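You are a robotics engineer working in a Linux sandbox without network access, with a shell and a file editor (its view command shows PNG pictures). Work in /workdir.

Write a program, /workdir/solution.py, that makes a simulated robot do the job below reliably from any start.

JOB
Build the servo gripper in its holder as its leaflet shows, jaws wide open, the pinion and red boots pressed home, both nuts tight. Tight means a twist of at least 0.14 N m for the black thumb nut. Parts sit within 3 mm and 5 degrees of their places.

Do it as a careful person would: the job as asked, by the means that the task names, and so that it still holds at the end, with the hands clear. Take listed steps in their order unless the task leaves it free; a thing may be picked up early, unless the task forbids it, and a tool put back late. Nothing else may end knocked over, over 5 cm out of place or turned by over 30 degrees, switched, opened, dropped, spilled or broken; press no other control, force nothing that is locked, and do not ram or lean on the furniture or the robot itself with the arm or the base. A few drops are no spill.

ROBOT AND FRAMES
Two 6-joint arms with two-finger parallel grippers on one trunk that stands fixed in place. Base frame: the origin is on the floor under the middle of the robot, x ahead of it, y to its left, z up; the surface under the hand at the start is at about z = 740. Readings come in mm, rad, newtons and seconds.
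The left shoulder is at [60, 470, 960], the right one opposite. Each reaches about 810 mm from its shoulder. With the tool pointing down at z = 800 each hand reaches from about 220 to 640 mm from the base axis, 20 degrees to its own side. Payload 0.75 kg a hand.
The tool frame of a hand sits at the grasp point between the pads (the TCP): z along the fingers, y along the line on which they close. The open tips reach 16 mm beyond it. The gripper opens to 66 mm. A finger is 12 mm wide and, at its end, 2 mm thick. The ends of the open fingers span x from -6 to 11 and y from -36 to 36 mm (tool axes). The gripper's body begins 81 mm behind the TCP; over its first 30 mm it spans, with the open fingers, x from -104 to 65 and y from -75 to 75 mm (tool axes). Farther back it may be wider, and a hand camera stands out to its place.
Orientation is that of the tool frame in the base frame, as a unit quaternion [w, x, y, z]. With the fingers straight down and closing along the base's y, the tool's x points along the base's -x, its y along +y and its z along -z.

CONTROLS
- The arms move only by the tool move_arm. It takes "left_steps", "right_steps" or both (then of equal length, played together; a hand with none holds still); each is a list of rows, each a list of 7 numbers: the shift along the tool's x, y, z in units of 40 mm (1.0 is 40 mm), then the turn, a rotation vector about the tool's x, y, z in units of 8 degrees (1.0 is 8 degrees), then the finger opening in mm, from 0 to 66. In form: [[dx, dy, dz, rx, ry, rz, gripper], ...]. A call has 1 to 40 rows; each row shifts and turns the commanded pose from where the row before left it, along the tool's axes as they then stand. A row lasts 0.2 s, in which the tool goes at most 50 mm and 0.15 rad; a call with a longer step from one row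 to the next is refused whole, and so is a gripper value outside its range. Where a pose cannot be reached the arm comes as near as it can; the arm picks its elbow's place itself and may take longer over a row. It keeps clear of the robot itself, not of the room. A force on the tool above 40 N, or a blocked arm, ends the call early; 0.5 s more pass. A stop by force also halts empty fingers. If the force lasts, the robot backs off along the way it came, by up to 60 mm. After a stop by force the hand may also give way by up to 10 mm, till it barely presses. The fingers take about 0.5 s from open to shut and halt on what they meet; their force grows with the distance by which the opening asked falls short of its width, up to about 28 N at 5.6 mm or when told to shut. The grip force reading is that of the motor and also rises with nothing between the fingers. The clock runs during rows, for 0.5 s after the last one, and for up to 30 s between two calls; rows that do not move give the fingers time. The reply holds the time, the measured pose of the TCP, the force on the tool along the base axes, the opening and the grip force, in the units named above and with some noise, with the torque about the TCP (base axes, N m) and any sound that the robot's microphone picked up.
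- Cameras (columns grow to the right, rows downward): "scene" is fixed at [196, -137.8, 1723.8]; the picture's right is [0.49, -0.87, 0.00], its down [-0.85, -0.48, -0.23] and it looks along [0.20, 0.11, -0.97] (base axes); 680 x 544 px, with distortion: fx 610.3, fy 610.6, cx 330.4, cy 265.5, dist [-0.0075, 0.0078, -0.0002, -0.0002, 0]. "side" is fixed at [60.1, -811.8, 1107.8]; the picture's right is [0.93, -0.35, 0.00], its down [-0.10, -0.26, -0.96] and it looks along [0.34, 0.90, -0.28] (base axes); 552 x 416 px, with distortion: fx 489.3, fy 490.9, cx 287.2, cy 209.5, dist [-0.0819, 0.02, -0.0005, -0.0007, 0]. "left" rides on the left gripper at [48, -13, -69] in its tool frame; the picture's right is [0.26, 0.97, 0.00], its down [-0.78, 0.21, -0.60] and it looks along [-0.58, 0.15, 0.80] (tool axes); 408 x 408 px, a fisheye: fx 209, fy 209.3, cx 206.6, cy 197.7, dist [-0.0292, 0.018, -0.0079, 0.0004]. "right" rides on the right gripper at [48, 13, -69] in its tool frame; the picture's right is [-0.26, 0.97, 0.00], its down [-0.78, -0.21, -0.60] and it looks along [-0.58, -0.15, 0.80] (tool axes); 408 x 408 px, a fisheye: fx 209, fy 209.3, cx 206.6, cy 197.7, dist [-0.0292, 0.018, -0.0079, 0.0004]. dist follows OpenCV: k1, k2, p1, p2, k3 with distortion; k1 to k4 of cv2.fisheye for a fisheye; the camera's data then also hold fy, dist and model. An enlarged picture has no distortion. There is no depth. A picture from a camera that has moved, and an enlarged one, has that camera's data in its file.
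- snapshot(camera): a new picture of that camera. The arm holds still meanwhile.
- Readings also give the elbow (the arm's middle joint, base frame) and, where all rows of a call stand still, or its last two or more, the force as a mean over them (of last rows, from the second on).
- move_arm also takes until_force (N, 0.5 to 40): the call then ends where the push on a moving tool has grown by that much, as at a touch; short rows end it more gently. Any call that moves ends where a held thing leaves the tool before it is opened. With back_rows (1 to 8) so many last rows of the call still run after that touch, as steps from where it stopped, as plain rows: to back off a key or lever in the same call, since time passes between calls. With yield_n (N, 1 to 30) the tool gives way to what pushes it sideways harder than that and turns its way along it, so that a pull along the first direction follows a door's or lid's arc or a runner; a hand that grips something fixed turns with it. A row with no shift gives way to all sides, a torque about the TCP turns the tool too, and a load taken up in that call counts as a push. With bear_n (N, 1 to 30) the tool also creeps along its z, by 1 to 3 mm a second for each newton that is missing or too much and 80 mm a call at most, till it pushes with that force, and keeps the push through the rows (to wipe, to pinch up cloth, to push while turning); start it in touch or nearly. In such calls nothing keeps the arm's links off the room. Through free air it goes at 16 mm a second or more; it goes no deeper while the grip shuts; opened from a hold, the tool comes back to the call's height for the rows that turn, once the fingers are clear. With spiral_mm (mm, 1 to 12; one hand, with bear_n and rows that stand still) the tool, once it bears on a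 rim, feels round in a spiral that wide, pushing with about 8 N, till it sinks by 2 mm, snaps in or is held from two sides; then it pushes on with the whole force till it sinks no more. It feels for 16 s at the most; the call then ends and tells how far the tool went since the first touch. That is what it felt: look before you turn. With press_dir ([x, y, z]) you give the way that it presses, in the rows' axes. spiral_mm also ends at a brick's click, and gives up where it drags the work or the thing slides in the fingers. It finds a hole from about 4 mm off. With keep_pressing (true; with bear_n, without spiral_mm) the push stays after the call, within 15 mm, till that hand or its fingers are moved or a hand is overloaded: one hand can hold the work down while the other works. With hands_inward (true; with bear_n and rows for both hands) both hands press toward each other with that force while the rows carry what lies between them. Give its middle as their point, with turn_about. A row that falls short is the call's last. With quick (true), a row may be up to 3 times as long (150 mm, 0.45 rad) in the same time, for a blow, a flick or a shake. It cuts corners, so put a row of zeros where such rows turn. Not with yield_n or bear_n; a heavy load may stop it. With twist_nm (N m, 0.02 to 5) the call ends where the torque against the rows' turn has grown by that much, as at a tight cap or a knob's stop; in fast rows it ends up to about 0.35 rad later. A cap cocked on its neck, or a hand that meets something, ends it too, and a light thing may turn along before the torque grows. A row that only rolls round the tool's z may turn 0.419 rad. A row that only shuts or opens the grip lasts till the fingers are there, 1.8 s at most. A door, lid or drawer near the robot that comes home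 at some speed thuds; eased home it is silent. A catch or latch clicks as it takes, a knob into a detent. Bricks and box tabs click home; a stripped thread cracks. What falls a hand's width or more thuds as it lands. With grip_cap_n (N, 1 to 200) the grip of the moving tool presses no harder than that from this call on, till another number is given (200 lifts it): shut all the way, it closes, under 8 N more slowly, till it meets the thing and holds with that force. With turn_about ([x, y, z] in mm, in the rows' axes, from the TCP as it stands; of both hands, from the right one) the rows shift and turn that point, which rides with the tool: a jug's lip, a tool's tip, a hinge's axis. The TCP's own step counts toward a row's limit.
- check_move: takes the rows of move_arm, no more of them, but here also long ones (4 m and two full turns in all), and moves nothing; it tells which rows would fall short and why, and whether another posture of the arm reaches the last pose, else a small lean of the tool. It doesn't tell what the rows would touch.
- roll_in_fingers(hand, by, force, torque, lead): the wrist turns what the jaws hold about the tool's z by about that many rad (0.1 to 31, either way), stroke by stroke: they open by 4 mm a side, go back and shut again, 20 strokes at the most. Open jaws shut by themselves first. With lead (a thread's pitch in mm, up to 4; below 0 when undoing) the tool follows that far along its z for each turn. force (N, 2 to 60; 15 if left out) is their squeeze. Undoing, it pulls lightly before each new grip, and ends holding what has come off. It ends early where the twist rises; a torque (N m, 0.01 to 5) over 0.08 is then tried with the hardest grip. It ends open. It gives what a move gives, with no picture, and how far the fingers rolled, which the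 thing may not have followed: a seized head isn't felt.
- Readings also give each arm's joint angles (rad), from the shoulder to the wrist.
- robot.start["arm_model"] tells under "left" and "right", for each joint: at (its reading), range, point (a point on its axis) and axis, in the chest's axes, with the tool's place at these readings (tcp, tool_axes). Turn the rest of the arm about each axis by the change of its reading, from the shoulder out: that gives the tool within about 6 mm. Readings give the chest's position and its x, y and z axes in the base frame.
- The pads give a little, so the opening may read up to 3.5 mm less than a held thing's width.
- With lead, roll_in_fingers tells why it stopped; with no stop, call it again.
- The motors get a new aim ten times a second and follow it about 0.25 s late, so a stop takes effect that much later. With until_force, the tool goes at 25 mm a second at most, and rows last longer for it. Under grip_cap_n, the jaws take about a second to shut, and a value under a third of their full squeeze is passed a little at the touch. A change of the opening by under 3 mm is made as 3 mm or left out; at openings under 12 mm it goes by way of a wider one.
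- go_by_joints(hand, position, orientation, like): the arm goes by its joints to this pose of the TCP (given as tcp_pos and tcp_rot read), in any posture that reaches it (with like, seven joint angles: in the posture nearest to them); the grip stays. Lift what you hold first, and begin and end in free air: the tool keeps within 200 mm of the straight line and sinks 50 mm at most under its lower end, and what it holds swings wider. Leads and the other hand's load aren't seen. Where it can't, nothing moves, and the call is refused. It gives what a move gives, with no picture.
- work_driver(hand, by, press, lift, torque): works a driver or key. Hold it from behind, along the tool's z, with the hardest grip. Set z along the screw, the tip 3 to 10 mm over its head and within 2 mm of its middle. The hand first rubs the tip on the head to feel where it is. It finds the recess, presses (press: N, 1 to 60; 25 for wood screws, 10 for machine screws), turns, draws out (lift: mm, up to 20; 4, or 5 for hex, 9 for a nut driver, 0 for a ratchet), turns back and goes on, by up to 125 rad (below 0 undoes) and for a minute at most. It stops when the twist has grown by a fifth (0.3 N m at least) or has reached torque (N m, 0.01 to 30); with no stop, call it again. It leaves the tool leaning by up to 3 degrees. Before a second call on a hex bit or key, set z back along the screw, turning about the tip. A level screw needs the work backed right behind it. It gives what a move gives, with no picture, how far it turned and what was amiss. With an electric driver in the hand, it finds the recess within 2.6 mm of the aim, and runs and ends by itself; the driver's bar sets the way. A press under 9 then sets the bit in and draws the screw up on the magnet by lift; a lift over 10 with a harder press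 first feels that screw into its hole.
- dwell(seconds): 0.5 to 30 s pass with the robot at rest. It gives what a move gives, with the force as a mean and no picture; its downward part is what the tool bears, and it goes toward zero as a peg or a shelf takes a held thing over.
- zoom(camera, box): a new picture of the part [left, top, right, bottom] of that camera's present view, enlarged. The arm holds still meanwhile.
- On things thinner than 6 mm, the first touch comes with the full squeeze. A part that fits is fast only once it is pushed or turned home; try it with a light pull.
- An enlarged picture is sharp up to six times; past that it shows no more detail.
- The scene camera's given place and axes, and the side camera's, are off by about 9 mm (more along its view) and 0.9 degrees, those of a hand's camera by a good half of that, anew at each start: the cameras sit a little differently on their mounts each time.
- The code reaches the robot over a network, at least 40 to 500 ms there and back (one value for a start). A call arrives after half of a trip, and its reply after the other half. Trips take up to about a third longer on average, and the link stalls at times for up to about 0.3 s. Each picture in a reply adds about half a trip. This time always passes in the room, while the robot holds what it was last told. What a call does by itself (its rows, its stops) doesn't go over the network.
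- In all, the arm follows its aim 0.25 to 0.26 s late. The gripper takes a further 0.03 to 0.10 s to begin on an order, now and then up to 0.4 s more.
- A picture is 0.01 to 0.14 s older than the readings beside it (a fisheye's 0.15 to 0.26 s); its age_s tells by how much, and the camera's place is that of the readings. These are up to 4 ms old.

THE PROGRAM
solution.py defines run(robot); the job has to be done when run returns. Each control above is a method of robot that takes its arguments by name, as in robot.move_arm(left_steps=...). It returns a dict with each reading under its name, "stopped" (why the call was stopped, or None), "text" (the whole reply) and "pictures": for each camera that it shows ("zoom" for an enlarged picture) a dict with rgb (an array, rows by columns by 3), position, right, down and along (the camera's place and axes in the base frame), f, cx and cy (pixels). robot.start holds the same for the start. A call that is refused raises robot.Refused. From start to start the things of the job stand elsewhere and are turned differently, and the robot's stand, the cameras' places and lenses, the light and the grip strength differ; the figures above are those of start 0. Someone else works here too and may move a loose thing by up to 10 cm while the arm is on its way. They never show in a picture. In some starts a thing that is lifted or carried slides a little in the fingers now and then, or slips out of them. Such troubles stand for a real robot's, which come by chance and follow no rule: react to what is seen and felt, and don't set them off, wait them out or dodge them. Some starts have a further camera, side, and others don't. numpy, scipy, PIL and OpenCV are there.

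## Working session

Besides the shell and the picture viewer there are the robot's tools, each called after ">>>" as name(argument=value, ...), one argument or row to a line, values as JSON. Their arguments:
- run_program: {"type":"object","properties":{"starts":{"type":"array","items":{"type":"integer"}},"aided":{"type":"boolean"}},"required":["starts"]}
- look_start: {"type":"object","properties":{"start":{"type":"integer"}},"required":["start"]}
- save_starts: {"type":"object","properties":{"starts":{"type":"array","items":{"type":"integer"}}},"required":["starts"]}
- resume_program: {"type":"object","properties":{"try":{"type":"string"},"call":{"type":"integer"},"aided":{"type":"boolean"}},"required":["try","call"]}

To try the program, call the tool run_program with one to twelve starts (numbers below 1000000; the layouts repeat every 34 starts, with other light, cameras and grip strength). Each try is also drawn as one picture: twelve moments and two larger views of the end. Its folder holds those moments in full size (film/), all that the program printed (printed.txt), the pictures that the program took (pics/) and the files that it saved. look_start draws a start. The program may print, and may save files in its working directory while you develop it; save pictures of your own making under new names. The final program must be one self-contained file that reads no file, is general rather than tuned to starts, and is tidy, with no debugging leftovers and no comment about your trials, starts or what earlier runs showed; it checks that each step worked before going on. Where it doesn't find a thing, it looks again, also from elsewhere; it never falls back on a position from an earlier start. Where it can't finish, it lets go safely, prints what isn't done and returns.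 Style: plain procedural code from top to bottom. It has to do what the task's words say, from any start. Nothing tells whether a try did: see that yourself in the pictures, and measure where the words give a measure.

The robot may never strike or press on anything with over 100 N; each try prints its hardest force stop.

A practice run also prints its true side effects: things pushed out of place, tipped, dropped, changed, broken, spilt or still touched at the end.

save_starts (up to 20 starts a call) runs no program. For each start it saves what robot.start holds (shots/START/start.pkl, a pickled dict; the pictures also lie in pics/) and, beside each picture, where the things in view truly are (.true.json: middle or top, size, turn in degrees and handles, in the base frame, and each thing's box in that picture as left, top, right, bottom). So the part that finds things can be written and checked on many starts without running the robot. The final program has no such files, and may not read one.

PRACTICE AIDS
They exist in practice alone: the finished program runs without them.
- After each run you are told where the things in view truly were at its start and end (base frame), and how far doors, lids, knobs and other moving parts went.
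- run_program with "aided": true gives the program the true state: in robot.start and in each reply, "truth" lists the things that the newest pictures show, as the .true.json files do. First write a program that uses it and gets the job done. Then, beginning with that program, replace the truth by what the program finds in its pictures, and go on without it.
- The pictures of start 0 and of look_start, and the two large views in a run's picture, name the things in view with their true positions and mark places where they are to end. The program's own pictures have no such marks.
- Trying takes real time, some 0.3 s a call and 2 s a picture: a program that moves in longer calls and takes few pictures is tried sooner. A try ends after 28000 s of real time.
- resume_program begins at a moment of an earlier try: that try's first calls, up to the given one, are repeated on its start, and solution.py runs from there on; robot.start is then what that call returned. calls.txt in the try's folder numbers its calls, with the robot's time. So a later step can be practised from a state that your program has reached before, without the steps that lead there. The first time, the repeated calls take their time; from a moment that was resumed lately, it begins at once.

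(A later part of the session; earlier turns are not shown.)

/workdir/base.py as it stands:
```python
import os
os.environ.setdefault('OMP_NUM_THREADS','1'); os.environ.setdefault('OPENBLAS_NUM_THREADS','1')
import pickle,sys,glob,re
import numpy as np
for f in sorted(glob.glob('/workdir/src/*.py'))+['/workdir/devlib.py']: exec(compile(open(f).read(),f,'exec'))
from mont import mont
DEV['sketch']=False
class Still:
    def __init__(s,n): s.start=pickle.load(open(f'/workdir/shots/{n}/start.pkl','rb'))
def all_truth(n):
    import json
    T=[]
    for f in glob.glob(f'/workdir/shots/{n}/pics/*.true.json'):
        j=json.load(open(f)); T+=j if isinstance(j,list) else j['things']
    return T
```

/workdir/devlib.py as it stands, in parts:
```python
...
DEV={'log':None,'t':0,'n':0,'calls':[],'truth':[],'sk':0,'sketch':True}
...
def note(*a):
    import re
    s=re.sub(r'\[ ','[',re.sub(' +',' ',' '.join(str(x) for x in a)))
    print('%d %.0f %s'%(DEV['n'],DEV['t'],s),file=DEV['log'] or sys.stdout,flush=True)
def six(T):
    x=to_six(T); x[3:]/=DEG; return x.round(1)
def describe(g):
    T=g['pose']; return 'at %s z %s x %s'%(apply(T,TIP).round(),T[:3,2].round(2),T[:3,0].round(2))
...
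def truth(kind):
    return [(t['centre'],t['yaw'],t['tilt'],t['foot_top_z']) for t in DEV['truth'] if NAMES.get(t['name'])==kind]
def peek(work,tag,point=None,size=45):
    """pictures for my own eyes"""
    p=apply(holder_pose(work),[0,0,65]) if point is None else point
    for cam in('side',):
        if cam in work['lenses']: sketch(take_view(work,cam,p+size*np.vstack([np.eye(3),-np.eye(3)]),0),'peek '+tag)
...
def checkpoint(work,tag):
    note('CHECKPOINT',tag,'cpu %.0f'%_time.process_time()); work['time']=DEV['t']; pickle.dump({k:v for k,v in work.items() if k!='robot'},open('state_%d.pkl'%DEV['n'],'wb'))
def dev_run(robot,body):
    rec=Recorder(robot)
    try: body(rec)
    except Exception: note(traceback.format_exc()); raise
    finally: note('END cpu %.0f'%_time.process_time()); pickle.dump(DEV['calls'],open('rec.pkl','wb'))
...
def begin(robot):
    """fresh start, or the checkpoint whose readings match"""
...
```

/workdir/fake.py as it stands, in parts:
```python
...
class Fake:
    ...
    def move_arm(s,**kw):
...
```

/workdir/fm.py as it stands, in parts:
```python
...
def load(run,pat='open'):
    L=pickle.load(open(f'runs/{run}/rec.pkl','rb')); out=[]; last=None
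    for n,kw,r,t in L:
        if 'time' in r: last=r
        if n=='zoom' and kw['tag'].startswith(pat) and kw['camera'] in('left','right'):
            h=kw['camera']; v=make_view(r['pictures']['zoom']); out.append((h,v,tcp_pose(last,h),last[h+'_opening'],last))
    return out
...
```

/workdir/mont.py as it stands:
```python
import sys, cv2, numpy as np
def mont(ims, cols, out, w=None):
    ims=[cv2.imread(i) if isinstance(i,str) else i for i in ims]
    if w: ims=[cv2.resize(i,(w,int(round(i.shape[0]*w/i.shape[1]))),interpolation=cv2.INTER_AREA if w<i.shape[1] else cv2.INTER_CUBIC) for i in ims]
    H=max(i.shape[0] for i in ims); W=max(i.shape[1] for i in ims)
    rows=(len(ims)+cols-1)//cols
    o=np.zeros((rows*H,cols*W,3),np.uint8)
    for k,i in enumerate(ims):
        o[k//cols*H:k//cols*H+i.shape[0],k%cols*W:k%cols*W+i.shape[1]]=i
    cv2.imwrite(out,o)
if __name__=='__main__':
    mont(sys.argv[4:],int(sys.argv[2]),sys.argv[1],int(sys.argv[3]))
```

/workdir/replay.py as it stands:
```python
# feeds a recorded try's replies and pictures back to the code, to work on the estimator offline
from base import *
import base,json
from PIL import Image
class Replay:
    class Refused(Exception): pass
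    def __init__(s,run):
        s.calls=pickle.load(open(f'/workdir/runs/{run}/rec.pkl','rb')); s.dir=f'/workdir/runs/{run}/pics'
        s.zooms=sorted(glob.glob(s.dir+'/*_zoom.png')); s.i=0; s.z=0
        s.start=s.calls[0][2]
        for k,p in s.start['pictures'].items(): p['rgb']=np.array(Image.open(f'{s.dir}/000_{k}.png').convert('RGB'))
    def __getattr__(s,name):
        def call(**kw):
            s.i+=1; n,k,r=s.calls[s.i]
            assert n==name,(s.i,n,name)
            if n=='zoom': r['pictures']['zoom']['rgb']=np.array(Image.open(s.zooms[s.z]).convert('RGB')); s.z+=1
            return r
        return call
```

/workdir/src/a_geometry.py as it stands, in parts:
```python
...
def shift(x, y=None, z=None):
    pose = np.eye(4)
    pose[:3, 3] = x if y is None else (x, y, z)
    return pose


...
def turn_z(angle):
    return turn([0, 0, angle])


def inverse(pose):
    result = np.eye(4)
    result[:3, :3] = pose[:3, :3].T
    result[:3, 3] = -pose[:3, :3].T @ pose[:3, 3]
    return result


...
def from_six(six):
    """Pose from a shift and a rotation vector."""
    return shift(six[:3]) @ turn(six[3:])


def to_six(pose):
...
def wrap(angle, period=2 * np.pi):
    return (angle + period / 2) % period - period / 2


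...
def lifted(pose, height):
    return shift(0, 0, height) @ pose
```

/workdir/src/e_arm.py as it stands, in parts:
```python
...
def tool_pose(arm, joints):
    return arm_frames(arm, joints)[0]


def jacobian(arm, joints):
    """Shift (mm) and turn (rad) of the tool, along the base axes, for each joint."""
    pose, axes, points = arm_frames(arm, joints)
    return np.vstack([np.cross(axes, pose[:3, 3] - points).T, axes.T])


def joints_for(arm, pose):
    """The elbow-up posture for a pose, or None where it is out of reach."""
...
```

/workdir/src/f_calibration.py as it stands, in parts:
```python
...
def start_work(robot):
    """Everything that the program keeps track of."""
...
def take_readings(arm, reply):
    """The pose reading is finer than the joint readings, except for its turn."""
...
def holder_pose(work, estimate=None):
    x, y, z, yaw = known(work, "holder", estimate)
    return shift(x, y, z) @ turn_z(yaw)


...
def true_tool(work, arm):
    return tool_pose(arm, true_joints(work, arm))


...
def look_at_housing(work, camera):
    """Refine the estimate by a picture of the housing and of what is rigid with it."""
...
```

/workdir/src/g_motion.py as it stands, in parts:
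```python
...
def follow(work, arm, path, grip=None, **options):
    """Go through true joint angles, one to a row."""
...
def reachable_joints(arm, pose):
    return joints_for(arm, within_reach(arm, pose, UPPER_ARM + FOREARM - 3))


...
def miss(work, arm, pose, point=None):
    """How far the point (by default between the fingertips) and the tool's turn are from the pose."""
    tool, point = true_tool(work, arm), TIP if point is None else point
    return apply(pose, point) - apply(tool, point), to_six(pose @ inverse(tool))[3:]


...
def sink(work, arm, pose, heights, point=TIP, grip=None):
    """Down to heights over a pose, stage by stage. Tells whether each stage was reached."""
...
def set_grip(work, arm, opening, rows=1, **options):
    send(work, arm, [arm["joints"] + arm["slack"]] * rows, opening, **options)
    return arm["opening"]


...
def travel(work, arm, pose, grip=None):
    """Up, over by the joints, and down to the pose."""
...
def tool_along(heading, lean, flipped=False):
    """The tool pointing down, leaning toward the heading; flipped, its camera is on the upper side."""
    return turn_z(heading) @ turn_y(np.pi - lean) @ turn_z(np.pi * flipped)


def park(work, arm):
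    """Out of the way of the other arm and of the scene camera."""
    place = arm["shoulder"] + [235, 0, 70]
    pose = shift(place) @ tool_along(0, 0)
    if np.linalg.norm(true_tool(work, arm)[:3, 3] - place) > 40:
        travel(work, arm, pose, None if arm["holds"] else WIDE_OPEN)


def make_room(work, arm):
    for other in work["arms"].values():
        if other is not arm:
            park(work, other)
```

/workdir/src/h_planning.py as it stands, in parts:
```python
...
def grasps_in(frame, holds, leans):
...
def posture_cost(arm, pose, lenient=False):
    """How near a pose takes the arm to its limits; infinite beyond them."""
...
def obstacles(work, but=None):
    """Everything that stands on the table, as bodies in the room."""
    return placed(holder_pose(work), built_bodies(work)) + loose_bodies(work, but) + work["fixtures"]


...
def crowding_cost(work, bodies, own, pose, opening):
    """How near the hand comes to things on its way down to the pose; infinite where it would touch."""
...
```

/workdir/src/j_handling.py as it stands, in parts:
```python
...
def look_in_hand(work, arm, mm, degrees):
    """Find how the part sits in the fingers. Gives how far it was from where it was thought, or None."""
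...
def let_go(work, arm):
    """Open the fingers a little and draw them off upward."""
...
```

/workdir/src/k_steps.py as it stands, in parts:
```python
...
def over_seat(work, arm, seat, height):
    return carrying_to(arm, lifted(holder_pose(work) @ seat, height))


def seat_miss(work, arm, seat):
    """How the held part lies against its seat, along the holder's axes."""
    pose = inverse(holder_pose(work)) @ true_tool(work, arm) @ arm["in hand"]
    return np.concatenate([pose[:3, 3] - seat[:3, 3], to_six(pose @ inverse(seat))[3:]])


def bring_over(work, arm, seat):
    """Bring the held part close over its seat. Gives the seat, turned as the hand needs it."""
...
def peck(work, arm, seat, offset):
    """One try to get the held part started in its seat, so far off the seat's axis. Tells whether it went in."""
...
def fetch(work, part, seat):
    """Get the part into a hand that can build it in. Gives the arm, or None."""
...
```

```bash
cd /workdir && cat > src/l_nuts.py <<'E'
# ---------------------------------------------------------------------------
# Running a nut down. The studs lie too far off for a hand that points straight
# down, so the leaning hand swings about the stud's axis, stroke by stroke.
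# ---------------------------------------------------------------------------

PITCH, STROKE_STEP, STROKE_GAP = 1.0, 7.5 * DEG, 4.5


def stroke_range(work, arm, pose, grasp):
    """The widest run of turns of a nut's pose over which the grasp works, in clockwise order."""
    bodies, runs, last = obstacles(work), [[]], None
    for angle in np.arange(720, 0, -STROKE_STEP / DEG) * DEG:
        tool = pose @ turn_z(angle) @ grasp["pose"]
        works = posture_cost(arm, tool) < 9 and crowding_cost(
            work, bodies, (SHAPES["nut"], pose), tool, grasp["width"] + 2 * STROKE_GAP) < 6
        joints = joints_for(arm, tool) if works else None
        if not works or last is not None and np.abs(joints - last).max() > 0.35:
            runs.append([])
        if works:
            runs[-1].append(angle)
        last = joints
    return np.array(max(runs, key=len))


def best_stroke(work, pose):
    """The arm, the grasp and the turns for the widest strokes."""
    grasps = grasps_in(np.eye(4), [(0, 0, 6, 0, 21.4, 0)], np.arange(0, 61, 10))
    choices = [(arm, grasp, stroke_range(work, arm, pose, grasp)) for arm in work["arms"].values() for grasp in grasps]
    note([(a["hand"][0], round(np.arccos(-g["pose"][2, 2]) / DEG), len(r) * 7.5) for a, g, r in choices if len(r)])  #D
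    return max(choices, key=lambda choice: min(len(choice[2]), 30) - 3 * choice[1]["cost"])


def stroke_path(work, arm, pose, grasp, angles, drop=0.0):
    return np.array([reachable_joints(arm, lifted(pose, -drop * k / len(angles)) @ turn_z(angle) @ grasp["pose"])
                     for k, angle in enumerate(angles)])
E
cat > solution.py <<'E'
import sys; sys.path.insert(0,'/workdir')
from base import *
import base
def run(robot): dev_run(robot,body)
def body(robot):
    work=base.begin(robot)
    kind,seat=SEATS[6]
    part=[p for p in work['parts'] if p['kind']==kind and p['state']!='built'][0]
    arm=fetch(work,part,seat)
    seat=bring_over(work,arm,seat); point=arm['in hand'][:3,3]
    sink(work, arm, over_seat(work, arm, seat, ENTRY[kind]), (5,), point)
    peck(work,arm,seat,(0,0)); note(truth('nut')); peek(work,'pecked',size=30)
    look_in_hand(work, arm, 0.6, 1.5); look_at_housing(work, arm["hand"]); note(six(from_six(seat_miss(work, arm, seat))))
    checkpoint(work,'pecked')
    pose=true_tool(work,arm)@arm['in hand']; pose=holder_pose(work)@shift(0,0,seat_miss(work,arm,seat)[2])@seat
    let_go(work,arm); note(truth('nut')); peek(work,'let go',size=30)
    arm,grasp,angles=best_stroke(work,pose); note(arm['hand'],describe(grasp),angles[[0,-1]]/DEG)
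    make_room(work,arm)
    first=pose@turn_z(angles[0])@grasp['pose']
    travel(work,arm,lifted(first,25),21.4+9); look_at_housing(work,arm['hand'])
    sink(work,arm,first,(12,4,0))
    for k in range(8):
        w=set_grip(work,arm,0,2)
        path=stroke_path(work,arm,lifted(pose,-1),grasp,angles,0.3)
        for seg in np.array_split(path[1:],3):
            follow(work,arm,seg); note('turn',k,w,miss(work,arm,tool_pose(arm,seg[-1]))[0].round(1),arm['force'].round(),arm['torque'],truth('nut')[:2])
        set_grip(work,arm,21.4+9)
        follow(work,arm,path[::-1][1:]); note('back',miss(work,arm,tool_pose(arm,path[0]))[0].round(1),truth('nut')[:2])
        pose=lifted(pose,-abs(angles[0]-angles[-1])/2/np.pi)
    peek(work,'turned',size=30); checkpoint(work,'turned')
E
python3 - <<'E'
from base import *
import time
w=pickle.load(open('runs/021_start3/state_341.pkl','rb'))
for s in SEATS[6:8]:
    t=time.time(); a,g,r=best_stroke(w,holder_pose(w)@lifted(s[1],3)); print(a['hand'],describe(g),r[[0,-1]]/DEG,time.time()-t)
E
```

```text
0 0 [('l', 10, 7.5), ('l', 20, 112.5), ('l', 20, 45.0), ('l', 30, 127.5), ('l', 30, 52.5), ('l', 40, 45.0), ('l', 40, 30.0), ('l', 50, 15.0), ('l', 50, 15.0), ('r', 60, 7.5)]
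left at [0. 0. 9.] z [ 0.5   0.   -0.87] x [-0.87  0.   -0.5 ] [472.5 352.5] 0.5024704933166504
0 0 [('l', 0, 330.0), ('l', 0, 330.0), ('l', 10, 225.0), ('l', 10, 90.0), ('l', 20, 195.0), ('l', 20, 90.0), ('l', 30, 180.0), ('l', 30, 82.5), ('l', 40, 82.5), ('l', 40, 75.0), ('l', 50, 75.0), ('l', 50, 67.5), ('l', 60, 52.5), ('l', 60, 52.5), ('r', 40, 45.0), ('r', 40, 22.5), ('r', 50, 22.5), ('r', 50, 30.0), ('r', 60, 30.0), ('r', 60, 30.0)]
left at [0. 0. 7.] z [ 0.  0. -1.] x [-1.  0. -0.] [570.  247.5] 1.2070338726043701
```

>>> resume_program(
  try="021_start3",
  call=341,
  aided=true,
)

```text
start 3: the program ran to its end; ended at 569 s after 92 calls; force stops 1, the hardest at 40 N; side effects: none; picture: runs/022_start3/film.png
truly, at the start (base frame, mm): gripper servo middle [372.0, 76.0, 761.0], turned -143.0 degrees; guide plate middle [597.0, -35.0, 746.0], turned -62.0 degrees; gripper cover middle [371.0, 242.0, 744.0], turned 56.0 degrees; rack jaw middle [595.0, 208.0, 765.0], turned -149.0 degrees; rack jaw middle [428.0, -77.0, 765.0], turned -157.0 degrees; pinion middle [314.0, -39.0, 752.0], turned -87.0 degrees; finger boot middle [421.0, 164.0, 749.0], turned -95.0 degrees; black thumb nut middle [304.0, 151.0, 748.0], turned -122.0 degrees; finger boot middle [513.0, 234.0, 749.0], turned 177.0 degrees; black thumb nut middle [452.0, 77.0, 748.0], turned 27.0 degrees; battery middle [336.0, -175.0, 747.0], turned -93.0 degrees; battery middle [378.0, -175.0, 747.0], turned -86.0 degrees; yellow gear motor middle [455.0, -175.0, 751.0], turned -90.0 degrees; rover wheel middle [456.0, -255.0, 771.0], turned 0.0 degrees; bumper middle [353.0, -285.0, 749.0], turned -96.0 degrees; gripper housing middle [535.0, 95.0, 778.0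], turned -90.0 degrees
truly, at the end (base frame, mm): guide plate middle [535.0, 95.0, 792.0], turned -90.0 degrees; gripper cover middle [627.0, 73.0, 744.0], turned -82.0 degrees; rack jaw middle [541.0, 87.0, 814.0], turned -90.0 degrees; rack jaw middle [530.0, 109.0, 814.0], turned 89.0 degrees; pinion middle [535.0, 96.0, 798.0], turned -30.0 degrees; finger boot middle [421.0, 164.0, 749.0], turned -95.0 degrees; black thumb nut middle [304.0, 151.0, 748.0], turned -122.0 degrees; finger boot middle [513.0, 234.0, 749.0], turned 177.0 degrees; black thumb nut middle [568.0, 95.0, 818.0], turned -125.0 degrees; gripper housing middle [535.0, 95.0, 778.0], turned -90.0 degrees; leaflet middle [790.0, 33.0, 873.0], turned -92.0 degrees; spacer sleeve middle [360.0, -470.0, 754.0], turned 90.0 degrees; spacer sleeve middle [366.0, -420.0, 754.0], turned 90.0 degrees; yellow gear motor middle [455.0, -175.0, 751.0], turned -90.0 degrees; spacer sleeve middle [360.0, -370.0, 754.0], turned 90.0 degrees; controller deck middle [596.0, -196.0, 750.0], turned -93.0 degrees
```

```bash
cd /workdir; cut -c1-220 runs/022*/log.txt
```

```text
0 0 RESUMED /workdir/runs/021_start3/state_341.pkl
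341 0 plan nut seat 0.4 direct 0.4 best 0.4 left at [0. 0. 10.] z [0.42 0. -0.91] x [0.91 0. 0.42] None
344 431 refine left found 0.46 n 103 surprise 0.4 [0.5 1.1 -0.1 -0.1 -0.2 -0. ]
344 431 part nut [0.3 1.2 0. ] 0.0 z -0.1
346 434 sink 14 [0.5 -1.1 0.1] [0.1 -0.6 -0.1] [-4. 4. 3.]
347 435 sink 5 [-0.8 -0.6 0.4] [0.3 -0.1 0. ] [-2. 2. 4.]
348 436 sink 0 [-0.9 -0.3 -1.2] [0.4 -0. -0.1] [-1. 1. 4.]
349 436 refine left found 0.33 n 102 surprise 0.5 [0.1 -0.1 -0.3 -0.2 -0.1 0. ]
350 437 gripped 20.5 21.4 [([304.0, 151.0, 748.0], -122.0, 0, [740.0, 756.0]), ([453.0, 76.0, 748.0], 27.0, 0, [740.0, 756.0])]
350 437 slip [-1.2 -1.4 -0.1 0.8 -0.1 0.2]
352 439 in hand found 0.34 n 85 [0.2 -0. 0.3 0.5 0.7 0.2]
356 453 in hand found 0.38 n 85 [-0.2 0.1 0.1 -0.4 -1.2 -0.2]
357 453 refine left found 0.26 n 226 surprise 0.7 [0.7 0.4 0.9 0.1 -0.1 -0. ]
358 454 sink 11 [0.8 0.1 -0.2] [-0.8 -1.6 0.3] [1. -1. 4.]
359 454 in hand found 0.35 n 85 [0.1 0. -0.1 0. 0.1 0. ]
360 454 refine left found 0.22 n 233 surprise 1.2 [0.9 0.3 1.1 0.1 -0.2 -0. ]
361 456 sink 5 [-0.4 1.3 -2.3] [-0.5 -1.3 0.2] [-3. 2. 5.]
361 456  aim [0.98 0.42] [-0.5 -1.3 0.2] h 7.3
362 457  aim [-1.14 1.24] [-0.5 -0.5 1. ] h 6.9
363 458  aim [-0.97 1.14] [-0.6 -0.4 1.1] h 6.8
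364 458  aim [-0.76 1.01] [-1. -0.1 1.8] h 6.6
365 459  aim [0.34 0.47] [-1.2 -0.4 2. ] h 6.8
366 460  aim [0.78 -0. ] [-1.3 -0.5 2.1] h 6.5
367 461  aim [-0.46 -5.56] [-2.4 -0.7 2.1] h 1.7
368 462  aim [-0.08 0.28] [-0.8 -0.7 2.1] h 3.1
369 463 peck (0, 0) 3.0 [0.3 0.3 -1.6 -0.8 1. -2.2] [-4. 3. 6.]
370 464 peck (0, 0) 4.5 [0.4 0.4 -1.7 -1. 0.7 -2.3] [-12. 8. 8.]
371 465 peck (0, 0) 6.0 [0.5 0.8 -1.7 -1.1 0.6 -2.3] [-15. 10. 11.]
371 465 [([304.0, 151.0, 748.0], -122.0, 0, [740.0, 756.0]), ([569.0, 95.0, 820.0], -33.0, 0, [812.0, 828.0])]
373 465 in hand found 0.37 n 86 [0.6 -0.2 -1. -0. 1.4 -0. ]
374 465 refine left found 0.19 n 233 surprise 6.1 [0.6 3.2 1.3 0.5 -0.2 0.1]
374 465 [0.7 1.1 7.5 -0.4 -0.7 -2.3]
374 465 CHECKPOINT pecked cpu 2
376 467 opened [0.5 -0.2 0.1] [-7. 4. 1.]
377 468 drawn off [1.7 -1.7 7.9] [16. -9. -5.]
378 470 [([304.0, 151.0, 748.0], -122.0, 0, [740.0, 756.0]), ([569.0, 95.0, 820.0], -33.0, 0, [812.0, 828.0])]
379 470 [('l', 10, 7.5), ('l', 20, 112.5), ('l', 20, 45.0), ('l', 30, 127.5), ('l', 30, 60.0), ('l', 40, 67.5), ('l', 40, 45.0), ('l', 50, 15.0), ('l', 50, 15.0), ('r', 60, 7.5)]
379 470 left at [0. 0. 9.] z [0.5 0. -0.87] x [-0.87 0. -0.5 ] [442.5 322.5]
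381 476 refine left found 0.27 n 362 surprise 11.3 [0.2 0.3 0. 0. 0.2 -1. ]
382 477 sink 12 [-0.3 0.2 1.4] [-0.5 0. -0.1] [-15. 15. 1.]
383 478 sink 4 [-0. 0.1 -0.7] [-0.5 -0.1 -0.2] [-9. 9. 3.]
384 479 sink 0 [-0.2 0.7 -2.1] [-0.6 -0.1 0. ] [-0. 1. 3.]
386 482 turn 0 20.5 [0. 0.6 -2.6] [13. -12. -4.] [0.3 0.18 0.05] [([304.0, 151.0, 748.0], -122.0, 0, [740.0, 756.0]), ([568.0, 95.0, 820.0], -77.0, 0, [812.0, 828.0])]
387 483 turn 0 20.5 [-1.1 0.5 -2.2] [-13. 7. 6.] [0.06 -0.38 0.09] [([304.0, 151.0, 748.0], -122.0, 0, [740.0, 756.0]), ([569.0, 95.0, 820.0], -115.0, 1, [811.0, 828.0])]
388 485 turn 0 20.5 [-0.7 0.9 -2.3] [-14. 7. 5.] [-0.11 -0.28 0.14] [([304.0, 151.0, 748.0], -122.0, 0, [740.0, 756.0]), ([568.0, 95.0, 819.0], -152.0, 0, [811.0, 827.0])]
390 489 TEXT stopped in row 13 (left hand): the force on the tool passed its limit at 40 N (the readings are from after the stop); the commanded pose is now the measured one
390 489 back [6. -9.3 2.5] [([304.0, 151.0, 748.0], -122.0, 0, [740.0, 756.0]), ([570.0, 94.0, 820.0], -162.0, 2, [812.0, 829.0])]
391 491 TEXT stopped in row 2 (left hand): the held thing left the tool; the commanded pose is now the measured one
392 493 turn 1 0.0 [0.6 1.3 -1.3] [12. -11. -4.] [0.19 0.14 0.02] [([304.0, 151.0, 748.0], -122.0, 0, [740.0, 756.0]), ([584.0, 94.0, 819.0], -145.0, 14, [808.0, 831.0])]
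393 495 turn 1 0.0 [1.3 1.8 2.1] [-13. 8. 2.] [-0.04 -0.26 0.07] [([304.0, 151.0, 748.0], -122.0, 0, [740.0, 756.0]), ([581.0, 94.0, 820.0], -145.0, 12, [809.0, 831.0])]
394 497 turn 1 0.0 [-1.3 -0.4 0. ] [-20. 10. 1.] [-0.09 -0.2 0.17] [([304.0, 151.0, 748.0], -122.0, 0, [740.0, 756.0]), ([582.0, 95.0, 820.0], -145.0, 13, [809.0, 831.0])]
396 501 back [-0.3 0.1 0.9] [([304.0, 151.0, 748.0], -122.0, 0, [740.0, 756.0]), ([568.0, 95.0, 819.0], -144.0, 0, [811.0, 827.0])]
398 504 turn 2 20.5 [0.6 -0.3 -0.7] [15. -13. -5.] [0.26 0.1 0.05] [([304.0, 151.0, 748.0], -122.0, 0, [740.0, 756.0]), ([567.0, 96.0, 820.0], 171.0, 0, [812.0, 828.0])]
399 506 turn 2 20.5 [-0.1 0.5 -0.3] [-12. 6. 1.] [0.08 -0.39 0.13] [([304.0, 151.0, 748.0], -122.0, 0, [740.0, 756.0]), ([568.0, 95.0, 819.0], 133.0, 0, [811.0, 827.0])]
400 508 turn 2 20.5 [-0.4 1.4 -0.7] [-19. 9. 1.] [-0.21 -0.3 0.17] [([304.0, 151.0, 748.0], -122.0, 0, [740.0, 756.0]), ([568.0, 95.0, 819.0], 96.0, 0, [811.0, 827.0])]
402 513 back [-0.4 -2.1 1.1] [([304.0, 151.0, 748.0], -122.0, 0, [740.0, 756.0]), ([568.0, 95.0, 819.0], 96.0, 0, [811.0, 827.0])]
404 516 turn 3 20.5 [0.3 -0.3 0.5] [15. -13. -6.] [0.3 0.15 0.04] [([304.0, 151.0, 748.0], -122.0, 0, [740.0, 756.0]), ([567.0, 96.0, 820.0], 52.0, 1, [812.0, 828.0])]
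405 517 turn 3 20.5 [0.3 0.1 0.6] [-13. 6. -1.] [0.01 -0.31 0.08] [([304.0, 151.0, 748.0], -122.0, 0, [740.0, 756.0]), ([567.0, 96.0, 820.0], 14.0, 1, [811.0, 828.0])]
406 519 turn 3 20.5 [0. 0.5 0.4] [-18. 9. 0.] [0.01 -0.33 0.13] [([304.0, 151.0, 748.0], -122.0, 0, [740.0, 756.0]), ([568.0, 96.0, 819.0], -23.0, 1, [811.0, 828.0])]
408 524 back [-1.3 0.9 -2.1] [([304.0, 151.0, 748.0], -122.0, 0, [740.0, 756.0]), ([568.0, 95.0, 819.0], -23.0, 0, [811.0, 827.0])]
410 527 turn 4 20.5 [-0.2 0.1 -2.7] [16. -13. -4.] [0.27 0.08 0.03] [([304.0, 151.0, 748.0], -122.0, 0, [740.0, 756.0]), ([567.0, 96.0, 819.0], -69.0, 0, [811.0, 827.0])]
411 529 turn 4 20.5 [-0.2 1. -2.6] [-11. 5. 2.] [0.05 -0.4 0.09] [([304.0, 151.0, 748.0], -122.0, 0, [740.0, 756.0]), ([568.0, 95.0, 819.0], -107.0, 0, [811.0, 827.0])]
412 530 turn 4 20.5 [-0.5 1.9 -2.5] [-16. 7. 5.] [0.04 -0.29 0.15] [([304.0, 151.0, 748.0], -122.0, 0, [740.0, 756.0]), ([568.0, 95.0, 818.0], -144.0, 0, [810.0, 827.0])]
414 535 back [1.1 -3.4 6.5] [([304.0, 151.0, 748.0], -122.0, 0, [740.0, 756.0]), ([568.0, 95.0, 819.0], -139.0, 0, [811.0, 827.0])]
416 538 turn 5 20.7 [1.7 -1.5 4.5] [15. -12. -6.] [0.29 0.13 0.07] [([304.0, 151.0, 748.0], -122.0, 0, [740.0, 756.0]), ([567.0, 97.0, 820.0], 174.0, 1, [812.0, 828.0])]
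417 540 turn 5 20.7 [-0.1 -1.4 2.9] [-14. 8. 0.] [-0.01 -0.31 0.08] [([304.0, 151.0, 748.0], -122.0, 0, [740.0, 756.0]), ([568.0, 97.0, 822.0], 136.0, 2, [813.0, 830.0])]
418 541 turn 5 20.7 [-0.9 0.1 -0.2] [-20. 9. -1.] [0.11 -0.25 0.17] [([304.0, 151.0, 748.0], -122.0, 0, [740.0, 756.0]), ([569.0, 95.0, 824.0], 98.0, 1, [816.0, 833.0])]
420 546 back [-0. 2.1 -4.8] [([304.0, 151.0, 748.0], -122.0, 0, [740.0, 756.0]), ([568.0, 95.0, 818.0], 99.0, 0, [810.0, 826.0])]
422 549 turn 6 20.1 [-0.7 0.7 -5.3] [10. -9. -1.] [0.27 0.22 0.07] [([304.0, 151.0, 748.0], -122.0, 0, [740.0, 756.0]), ([569.0, 94.0, 818.0], 54.0, 0, [810.0, 826.0])]
423 550 turn 6 20.1 [-1.7 1.1 -5. ] [-13. 8. 8.] [0.05 -0.3 0.09] [([304.0, 151.0, 748.0], -122.0, 0, [740.0, 756.0]), ([570.0, 94.0, 818.0], 16.0, 1, [810.0, 826.0])]
424 552 turn 6 20.1 [-1.8 1.2 -5.2] [-16. 8. 8.] [0.03 -0.32 0.16] [([304.0, 151.0, 748.0], -122.0, 0, [740.0, 756.0]), ([570.0, 94.0, 818.0], -21.0, 1, [810.0, 826.0])]
426 557 back [2.6 -1. 11.5] [([304.0, 151.0, 748.0], -122.0, 0, [740.0, 756.0]), ([568.0, 95.0, 818.0], -4.0, 0, [810.0, 826.0])]
428 561 turn 7 20.5 [2.5 -1.8 8.8] [15. -12. -6.] [0.23 0.18 0.03] [([304.0, 151.0, 748.0], -122.0, 0, [740.0, 756.0]), ([567.0, 97.0, 819.0], -50.0, 1, [811.0, 827.0])]
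429 562 turn 7 20.5 [0.7 -2.7 3.4] [-12. 6. -1.] [0.09 -0.24 0.05] [([304.0, 151.0, 748.0], -122.0, 0, [740.0, 756.0]), ([568.0, 97.0, 824.0], -88.0, 2, [816.0, 833.0])]
430 564 turn 7 20.5 [-0.6 0.6 0.1] [-19. 9. -2.] [0.09 -0.25 0.12] [([304.0, 151.0, 748.0], -122.0, 0, [740.0, 756.0]), ([568.0, 94.0, 827.0], -125.0, 1, [819.0, 835.0])]
432 569 back [-0.6 2.4 -5.5] [([304.0, 151.0, 748.0], -122.0, 0, [740.0, 756.0]), ([568.0, 95.0, 818.0], -125.0, 0, [810.0, 826.0])]
433 569 CHECKPOINT turned cpu 3
433 569 END cpu 3
```

```bash
cd /workdir && cd runs/022_start3/dbg; ls | tr '\n' ' '; python3 /workdir/mont.py /workdir/v/a.png 4 400 0349* 0357* 0359* 0372* 0373* 0379* 0381* 0433*; cd /workdir; cat t20.py; python3 - <<'E'
from base import *
c=pickle.load(open('runs/022_start3/rec.pkl','rb'))
print([ (t['centre'],t['tilt']) for t in c[0][2]['truth'] if t['name']=='gripper cover'])
E
```

```text
0344_001_refine.jpg 0349_002_refine.jpg 0352_003_in_hand.jpg 0356_004_in_hand.jpg 0357_005_refine.jpg 0359_006_in_hand.jpg 0360_007_refine.jpg 0372_008_peek_pecked.jpg 0373_009_in_hand.jpg 0374_010_refine.jpg 0379_011_peek_let_go.jpg 0381_012_refine.jpg 0433_013_peek_turned.jpg from replay import *
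def series(run,hand):
    R=Replay(run); work=start_work(R); a=work['arms'][hand]; cmd=tool_pose(a,a['joints']); out=[]; qc=a['joints'].copy()
    for i,(n,k,r) in enumerate(R.calls):
        if n in('move_arm','dwell'):
            q0=a['joints'].copy(); take_readings(a,r); rows=k.get(hand+'_steps',[]); c0=qc
            for row in rows: cmd=cmd@from_six(np.array(row[:6])*ROW_UNITS)
            q=joints_for(a,cmd); qc=qc+wrap(q-qc) if q is not None else qc
            tau=jacobian(a,a['joints']).T@np.concatenate([a['force'],a['torque']*1000])/1000
            out.append(dict(i=i,n=n,rows=len(rows),dc=qc-c0,dq=a['joints']-q0,s=qc-a['joints'],tau=tau,q=a['joints'].copy(),F=a['force']))
    return out
if __name__=='__main__':
    S=series(sys.argv[1],sys.argv[2]); f=lambda v:' '.join('%4d'%x for x in np.round(v*1000))
    for o in S[int(sys.argv[3]):int(sys.argv[4])]:
        if o['rows']: print('%3d %2d dc'%(o['i'],o['rows']),f(o['dc']),'| dq',f(o['dq']),'| s',f(o['s']),'| tau',' '.join('%5.2f'%x for x in -o['tau']))
[([542.0, 78.0, 810.0], 27)]
```

View /workdir/v/a.png

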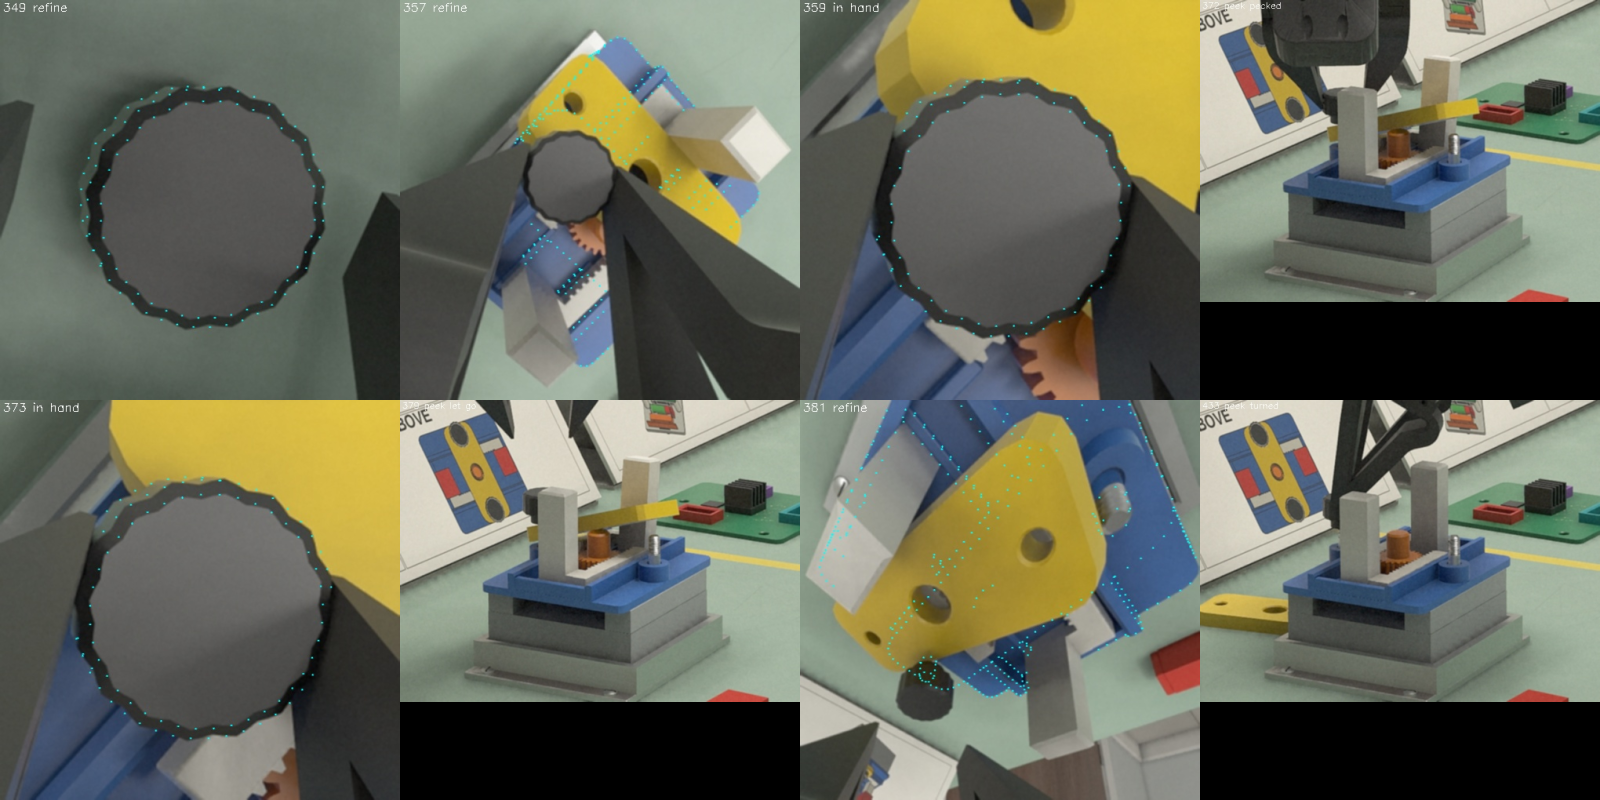

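```bash
cd /workdir && python3 t20.py 022_start3 left 55 93 | cut -c1-150; python3 - <<'E'
from base import *
w=pickle.load(open('runs/022_start3/state_433.pkl','rb'))
pose=holder_pose(w)@lifted(SEATS[6][1],6); a=w['arms']['left']
g=grasps_in(np.eye(4), [(0, 0, 6, 0, 21.4, 0)], np.array([30]))[0]
r=stroke_range(w,a,pose,g); np.set_printoptions(precision=3); print(stroke_path(w,a,pose,g,r))
E
```

```text
[[ 0.781  1.056  0.671 -0.511  1.245  1.312]
 [ 0.77   0.981  0.819 -0.503  1.114  1.219]
 [ 0.757  0.925  0.93  -0.485  0.999  1.107]
 [ 0.74   0.881  1.017 -0.453  0.898  0.977]
 [ 0.721  0.846  1.084 -0.403  0.809  0.824]
 [ 0.7    0.82   1.135 -0.331  0.735  0.646]
 [ 0.676  0.801  1.17  -0.235  0.679  0.442]
 [ 0.651  0.791  1.191 -0.117  0.644  0.216]
 [ 0.625  0.788  1.197  0.013  0.634 -0.025]
 [ 0.6    0.792  1.188  0.142  0.649 -0.263]
 [ 0.575  0.804  1.164  0.256  0.689 -0.486]
 [ 0.552  0.824  1.126  0.347  0.749 -0.685]
 [ 0.531  0.852  1.072  0.415  0.826 -0.857]
 [ 0.512  0.889  1.001  0.461  0.918 -1.005]
 [ 0.496  0.935  0.91   0.489  1.022 -1.132]
 [ 0.484  0.995  0.793  0.505  1.139 -1.239]
 [ 0.474  1.075  0.634  0.512  1.275 -1.328]]Traceback (most recent call last):
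  File "/workdir/t20.py", line 13, in <module>
    S=series(sys.argv[1],sys.argv[2]); f=lambda v:' '.join('%4d'%x for x in np.round(v*1000))
  File "/workdir/t20.py", line 3, in series
    R=Replay(run); work=start_work(R); a=work['arms'][hand]; cmd=tool_pose(a,a['joints']); out=[]; qc=a['joints'].copy()
  File "/workdir/replay.py", line 11, in __init__
    for k,p in s.start['pictures'].items(): p['rgb']=np.array(Image.open(f'{s.dir}/000_{k}.png').convert('RGB'))
                                                              ~~~~~~~~~~^^^^^^^^^^^^^^^^^^^^^^^^
    fp = builtins.open(filename, "rb")
FileNotFoundError: [Errno 2] No such file or directory: '/workdir/runs/022_start3/pics/000_zoom.png'
```

```bash
cd /workdir && cat > t20.py <<'E'
from base import *
def series(run,hand):
    calls=pickle.load(open(f'/workdir/runs/{run}/rec.pkl','rb')); work=start_work(Still(0)); a=work['arms'][hand]
    take_readings(a,calls[0][2]); cmd=tool_pose(a,a['joints']); out=[]; qc=a['joints'].copy()
    for i,(n,k,r) in enumerate(calls):
        if n in('move_arm','dwell'):
            q0=a['joints'].copy(); take_readings(a,r); rows=k.get(hand+'_steps',[]); c0=qc
            for row in rows: cmd=cmd@from_six(np.array(row[:6])*ROW_UNITS)
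            if r['stopped']: cmd=tool_pose(a,a['joints'])
            q=joints_for(a,cmd); qc=qc+wrap(q-qc) if q is not None else qc
            tau=jacobian(a,a['joints']).T@np.concatenate([a['force'],a['torque']*1000])/1000
            out.append(dict(i=i,n=n,rows=len(rows),dc=qc-c0,dq=a['joints']-q0,s=qc-a['joints'],tau=tau,q=a['joints'].copy(),F=a['force'],T=a['torque'],t=r['time']))
    return out
if __name__=='__main__':
    S=series(sys.argv[1],sys.argv[2]); f=lambda v:' '.join('%4d'%x for x in np.round(v*1000))
    for o in S:
        if o['rows'] and int(sys.argv[3])<=o['i']<int(sys.argv[4]): print('%3d %2d dc'%(o['i'],o['rows']),f(o['dc']),'| dq',f(o['dq']),'| s',f(o['s']),'| tau',' '.join('%5.2f'%x for x in -o['tau']))
E
python3 t20.py 022_start3 left 55 93 | cut -c1-170; python3 t20.py 021_start3 left 108 127
```

```text
 55 16 dc  316  -29   59 -1035  -42 2645 | dq  317  -29   70 -1035  -52 2630 | s    0    1    7   -3   -2 -6272 | tau  1.95 -1.05 -3.53 -0.08 -3.64 -0.02
 56  2 dc    0    0    0    0    0    0 | dq    1    0   -2   -5    0    7 | s   -1    1    9    1   -2 -6279 | tau -1.19  3.65  3.47  0.29  1.88 -0.02
 57  6 dc -110 -288  508  290 -574 -876 | dq -106 -263  511  281 -572 -863 | s   -5  -24    6   10   -3 -6292 | tau -1.13 -1.08  3.58  0.05  2.78  0.05
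 58  5 dc -125   62  -66  589   87 -1137 | dq -127   29  -55  599   78 -1153 | s   -4    9   -5    0    5 -6276 | tau -1.13 -0.78 -3.25  0.32 -2.08  0.08
 59  5 dc  -77  247 -484  160  519 -634 | dq  -76  252 -496  158  523 -621 | s   -5    4    7    2    1 -6288 | tau -2.26 -1.55 -3.68  0.03 -3.68  0.03
 60  1 dc    0    0    0    0    0    0 | dq   -1    3   -5    0    6    0 | s   -4    1   12    2   -5 -6288 | tau -1.96 -1.24 -3.20  0.03 -3.29 -0.00
 61 16 dc  310  -21   43 -1034  -29 2643 | dq  304  -22   48 -1027  -33 2625 | s    2    3    7   -5   -2 -6270 | tau  2.43 -2.08 -4.04 -0.11 -3.60 -0.03
 62  2 dc    0    0    0    0    0    0 | dq    2    0    0   -3    0   11 | s   -1    3    7   -1   -2 -6281 | tau  0.40  0.62 -0.63  0.02 -1.25  0.01
 63  6 dc -106 -286  506  284 -576 -874 | dq -103 -259  508  271 -579 -859 | s   -4  -25    5   11    1 -6296 | tau -0.99 -1.51  3.25  0.07  2.63  0.07
 64  5 dc -125   60  -67  588   90 -1135 | dq -125   28  -56  594   83 -1147 | s   -4    7   -6    6    8 -6284 | tau -1.55 -1.94 -4.02  0.26 -2.37  0.07
 65  5 dc  -78  248 -487  165  519 -638 | dq  -78  256 -501  166  528 -633 | s   -4    0    8    5   -1 -6289 | tau -1.91 -2.00 -3.75  0.38 -3.51  0.06
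 66  1 dc    0    0    0    0    0    0 | dq   -2    1   -1    7    2   -5 | s   -1   -1    9   -2   -4 -6284 | tau -0.83  0.42 -0.93 -0.01 -1.45 -0.00
 67 17 dc  311  -24   45 -1037  -34 2649 | dq  311  -21   35 -1039  -31 2642 | s   -1   -3   20    0   -6 -6278 | tau  2.00 -1.42 -3.57  0.02 -3.48 -0.00
 68  2 dc    0    0    0    0    0    0 | dq   -1    2   -6    1    6   -1 | s    0   -6   26   -1  -12 -6277 | tau  0.27  1.02 -0.27  0.08 -0.87 -0.02
 69  6 dc -110 -286  513  292 -576 -884 | dq -106 -270  528  283 -586 -869 | s   -4  -22   11    8   -2 -6292 | tau -0.80 -0.19  4.38  0.18  3.10  0.08
 70  5 dc -123   64  -63  578   86 -1126 | dq -123   26  -50  587   75 -1141 | s   -4   15   -2   -1    9 -6277 | tau -1.41  0.07 -2.44  0.17 -1.77  0.12
 71  5 dc  -79  251 -484  162  521 -636 | dq  -77  257 -503  163  530 -624 | s   -5   10   17   -3    0 -6289 | tau -2.08  1.37 -1.76 -0.25 -3.13  0.02
 72  1 dc    0    0    0    0    0    0 | dq   -1   13   -7   -1   10    0 | s   -4   -4   24   -2  -10 -6289 | tau -1.64 -2.12 -4.21  0.28 -4.05 -0.01
 73 16 dc  311  -20   46 -1032  -34 2647 | dq  305  -31   68 -1032  -46 2631 | s    1    7    2   -2    3 -6274 | tau  1.46 -0.93 -3.58 -0.05 -3.67  0.07
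 74  2 dc    0    0    0    0    0    0 | dq    2    7  -18    0    9    2 | s   -1    0   20   -2   -6 -6276 | tau  0.41  1.79  1.13  0.36  0.14  0.00
 75  6 dc -107 -289  498  284 -571 -872 | dq -105 -261  509  278 -572 -858 | s   -3  -27   10    4   -6 -6290 | tau -0.33 -1.60  3.19  0.18  2.59  0.04
 76  6 dc -124   53  -63  588   80 -1141 | dq -127   26  -57  586   79 -1145 | s    0   -1    3    5   -5 -6286 | tau -0.71 -1.81 -4.39  0.45 -2.62  0.07
 77  5 dc  -76  237 -472  166  511 -644 | dq  -74  245 -490  157  516 -637 | s   -2   -9   21   13  -10 -6293 | tau -2.67 -3.04 -4.67  0.39 -4.02 -0.02
 78  1 dc    0    0    0    0    0    0 | dq   -1    2   -2    9    2   -1 | s   -2  -11   24    5  -12 -6293 | tau -1.02 -0.60 -1.84  0.11 -2.13 -0.03
 79 16 dc  310  -17   32 -1035  -23 2661 | dq  308  -24   32 -1023  -23 2638 | s    1   -3   23   -6  -12 -6269 | tau  1.95 -1.95 -3.89  0.03 -3.55  0.06
 80  2 dc    0    0    0    0    0    0 | dq   -2    1   -2   -4    0    7 | s    3   -4   26   -3  -12 -6275 | tau -0.24  3.83  3.21  0.51  1.48 -0.03
 81  6 dc -109 -278  510  279 -579 -878 | dq -103 -265  523  268 -585 -857 | s   -3  -18   13    9   -6 -6296 | tau -0.89  0.56  3.03  0.02  1.86  0.02
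 82  5 dc -125   69  -67  591   93 -1144 | dq -129   33  -65  605   91 -1158 | s    0   18   11   -5   -5 -6282 | tau -0.86  3.71 -0.88 -0.01 -1.80  0.07
 83  5 dc  -78  250 -487  158  520 -638 | dq  -78  257 -503  163  528 -630 | s    0   11   27   -9  -12 -6291 | tau -1.52  2.99 -0.93 -0.36 -3.14  0.03
 84  1 dc    0    0    0    0    0    0 | dq    0   17   -5  -11    2    2 | s    0   -6   32    2  -15 -6293 | tau -0.57 -0.24 -1.62  0.03 -1.92 -0.04
 85 17 dc  311  -18   52 -1029  -37 2658 | dq  311  -24   69 -1024  -48 2635 | s    0    1   15   -3   -4 -6271 | tau  1.89 -1.83 -3.82 -0.13 -3.46  0.02
 86  2 dc    0    0    0    0    0    0 | dq    1   16  -35    1   22   -2 | s   -2  -15   51   -5  -26 -6269 | tau  0.15  1.38  0.28  0.23 -0.57  0.02
 87  6 dc -111 -293  509  282 -578 -878 | dq -108 -276  539  278 -591 -865 | s   -4  -31   21    0  -13 -6282 | tau -0.86 -1.17  3.47  0.03  2.70  0.04
 88  5 dc -124   46  -63  591   82 -1139 | dq -126   16  -48  582   78 -1133 | s   -2   -1    6    9   -8 -6288 | tau -1.04 -2.11 -4.00  0.40 -2.29  0.08
 89  5 dc  -76  240 -480  165  516 -645 | dq  -76  253 -504  169  525 -635 | s   -1  -15   31    5  -18 -6298 | tau -2.21 -3.87 -5.03  0.66 -3.96  0.02
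 90  1 dc    0    0    0    0    0    0 | dq    0    3   -6    0    3   -1 | s   -1  -18   36    5  -21 -6297 | tau -1.02 -1.30 -2.35  0.25 -2.38  0.02
 91 16 dc  313  -19   38 -1048  -27 2671 | dq  312  -37   55 -1039  -41 2646 | s    0    0   19   -5   -7 -6271 | tau  1.95 -1.07 -3.49 -0.03 -3.53  0.00
108  5 dc   26  -93  161  -99 -180   83 | dq   25  -61  161  -99 -180   85 | s    4   -5   18    0   -9    1 | tau -0.39 -0.28  3.91 -0.01  3.28 -0.06
111  2 dc    1   44    0    0   -6    0 | dq    0    9    7   -3  -10    4 | s    5   30   11    3   -6   -3 | tau  0.12  1.38  0.48  0.07 -0.35  0.00
112  1 dc    0   -5    0    0  -12   -9 | dq    0    0    0   -2   -7   -9 | s    4   25   11    5  -10   -2 | tau -0.09  0.12 -1.36 -0.18 -1.37 -0.05
113  1 dc    0    0    0    6   -3   13 | dq    1    1    0    1   -6   11 | s    4   24   12   10   -8    0 | tau  0.21  1.37  1.81  0.30  0.75  0.04
114  1 dc    0    0    0    0   10    0 | dq    0    0    5    8    4   -2 | s    4   25    7    2   -2    2 | tau -0.20  0.02 -1.06 -0.18 -0.80 -0.03
115  1 dc    0    0    0  -12  -13    0 | dq    0    0    0  -14   -8    2 | s    4   24    7    4   -7    0 | tau -0.43  1.23  0.54 -0.18 -0.22 -0.05
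116  1 dc    0    0    0   11    0    7 | dq    0    0    0    9   -6    6 | s    4   24    7    6   -1    1 | tau -0.23  1.61  2.27  0.21  1.08  0.04
117  1 dc    0    0    0    0   11  -10 | dq    1    0    1    0    3   -5 | s    3   25    6    6    8   -4 | tau -0.03  0.35  1.08  0.17  0.95  0.03
118  1 dc    0    0    0   -9    4    0 | dq    0    0    0   -7   14    0 | s    3   24    5    3   -2   -4 | tau  0.36 -1.16 -2.83 -0.17 -1.75 -0.02
119  1 dc    0    0    0    0  -15   -3 | dq    0    0    0   -3  -10    0 | s    3   24    6    6   -7   -7 | tau  0.31  0.73  0.07 -0.02 -0.43 -0.06
120  1 dc    0    0    0    7    0    0 | dq    0    0    0    3   -5   -3 | s    3   24    6   10   -2   -4 | tau  0.43  0.36 -0.23  0.22 -0.47  0.02
121  1 dc    0    0    0    0   11    0 | dq    0    0    0    6    9    0 | s    3   24    6    5    0   -4 | tau  0.08 -0.95 -2.35 -0.20 -1.42 -0.02
122  1 dc    0    0    0   -7  -11    7 | dq    0    0   -1   -5   -5    3 | s    3   23    7    3   -6    0 | tau  0.29  0.26 -0.41 -0.01 -0.64 -0.06
123  2 dc    0   16    0    0    0    0 | dq    0    7    1   -1   -4    2 | s    3   33    6    4   -2   -2 | tau  0.67  1.10  0.19  0.19 -0.48 -0.02
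124  2 dc    0    5    0    0    0    0 | dq    0    2    0    0   -2    0 | s    3   36    6    4    0   -2 | tau  0.84  1.61 -0.37  0.11 -0.89 -0.05
125  2 dc    0    6    0    0    0    0 | dq    0   10    0   -1   -1    1 | s    3   33    6    6    1   -3 | tau  0.25  0.78 -0.03  0.03 -0.46 -0.02
```

```bash
cd /workdir && cp solution.py exp_nut.py && cat > solution.py <<'E'
import sys; sys.path.insert(0,'/workdir')
from base import *
import base
def run(robot): dev_run(robot,body)
def body(robot):
    work=start_work(robot); work['estimate'][:4]=[535,95,740,0]
    arm=work['arms']['left']; park(work,work['arms']['right'])
    pose=shift(520,120,880)@tool_along(-.65,.25)@turn_z(.5)
    travel(work,arm,pose); robot.dwell(seconds=3); take_readings(arm,DEV['last'])
    cmd=arm['joints']+arm['slack']
    for j in (4,3,2,0,5,1):
        for d in np.array([4,4,4,4,-4,-4,-4,-4,-4,10,-10])*(2 if j==1 else 1):
            q0=arm['joints'].copy(); new=cmd+np.eye(6)[j]*d/1000
            row=[*map(float,to_six(inverse(tool_pose(arm,cmd))@tool_pose(arm,new))/ROW_UNITS),66.]; cmd=new
            out=[]
            for k in range(4):
                r=robot.move_arm(left_steps=[row]) if k==0 else robot.move_arm(left_steps=[[0]*6+[66.]]) if k==3 else robot.dwell(seconds=[0,.5,1][k])
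                take_readings(arm,r); out.append((arm['joints']-q0)[j]*1000)
            note('j',j+1,'%3d'%d,np.round(out,1),'s %.1f'%((cmd-arm['joints'])[j]*1000),((arm['joints']-q0)*1000).round(),arm['force'].round())
E
```

```text
(no output)
```

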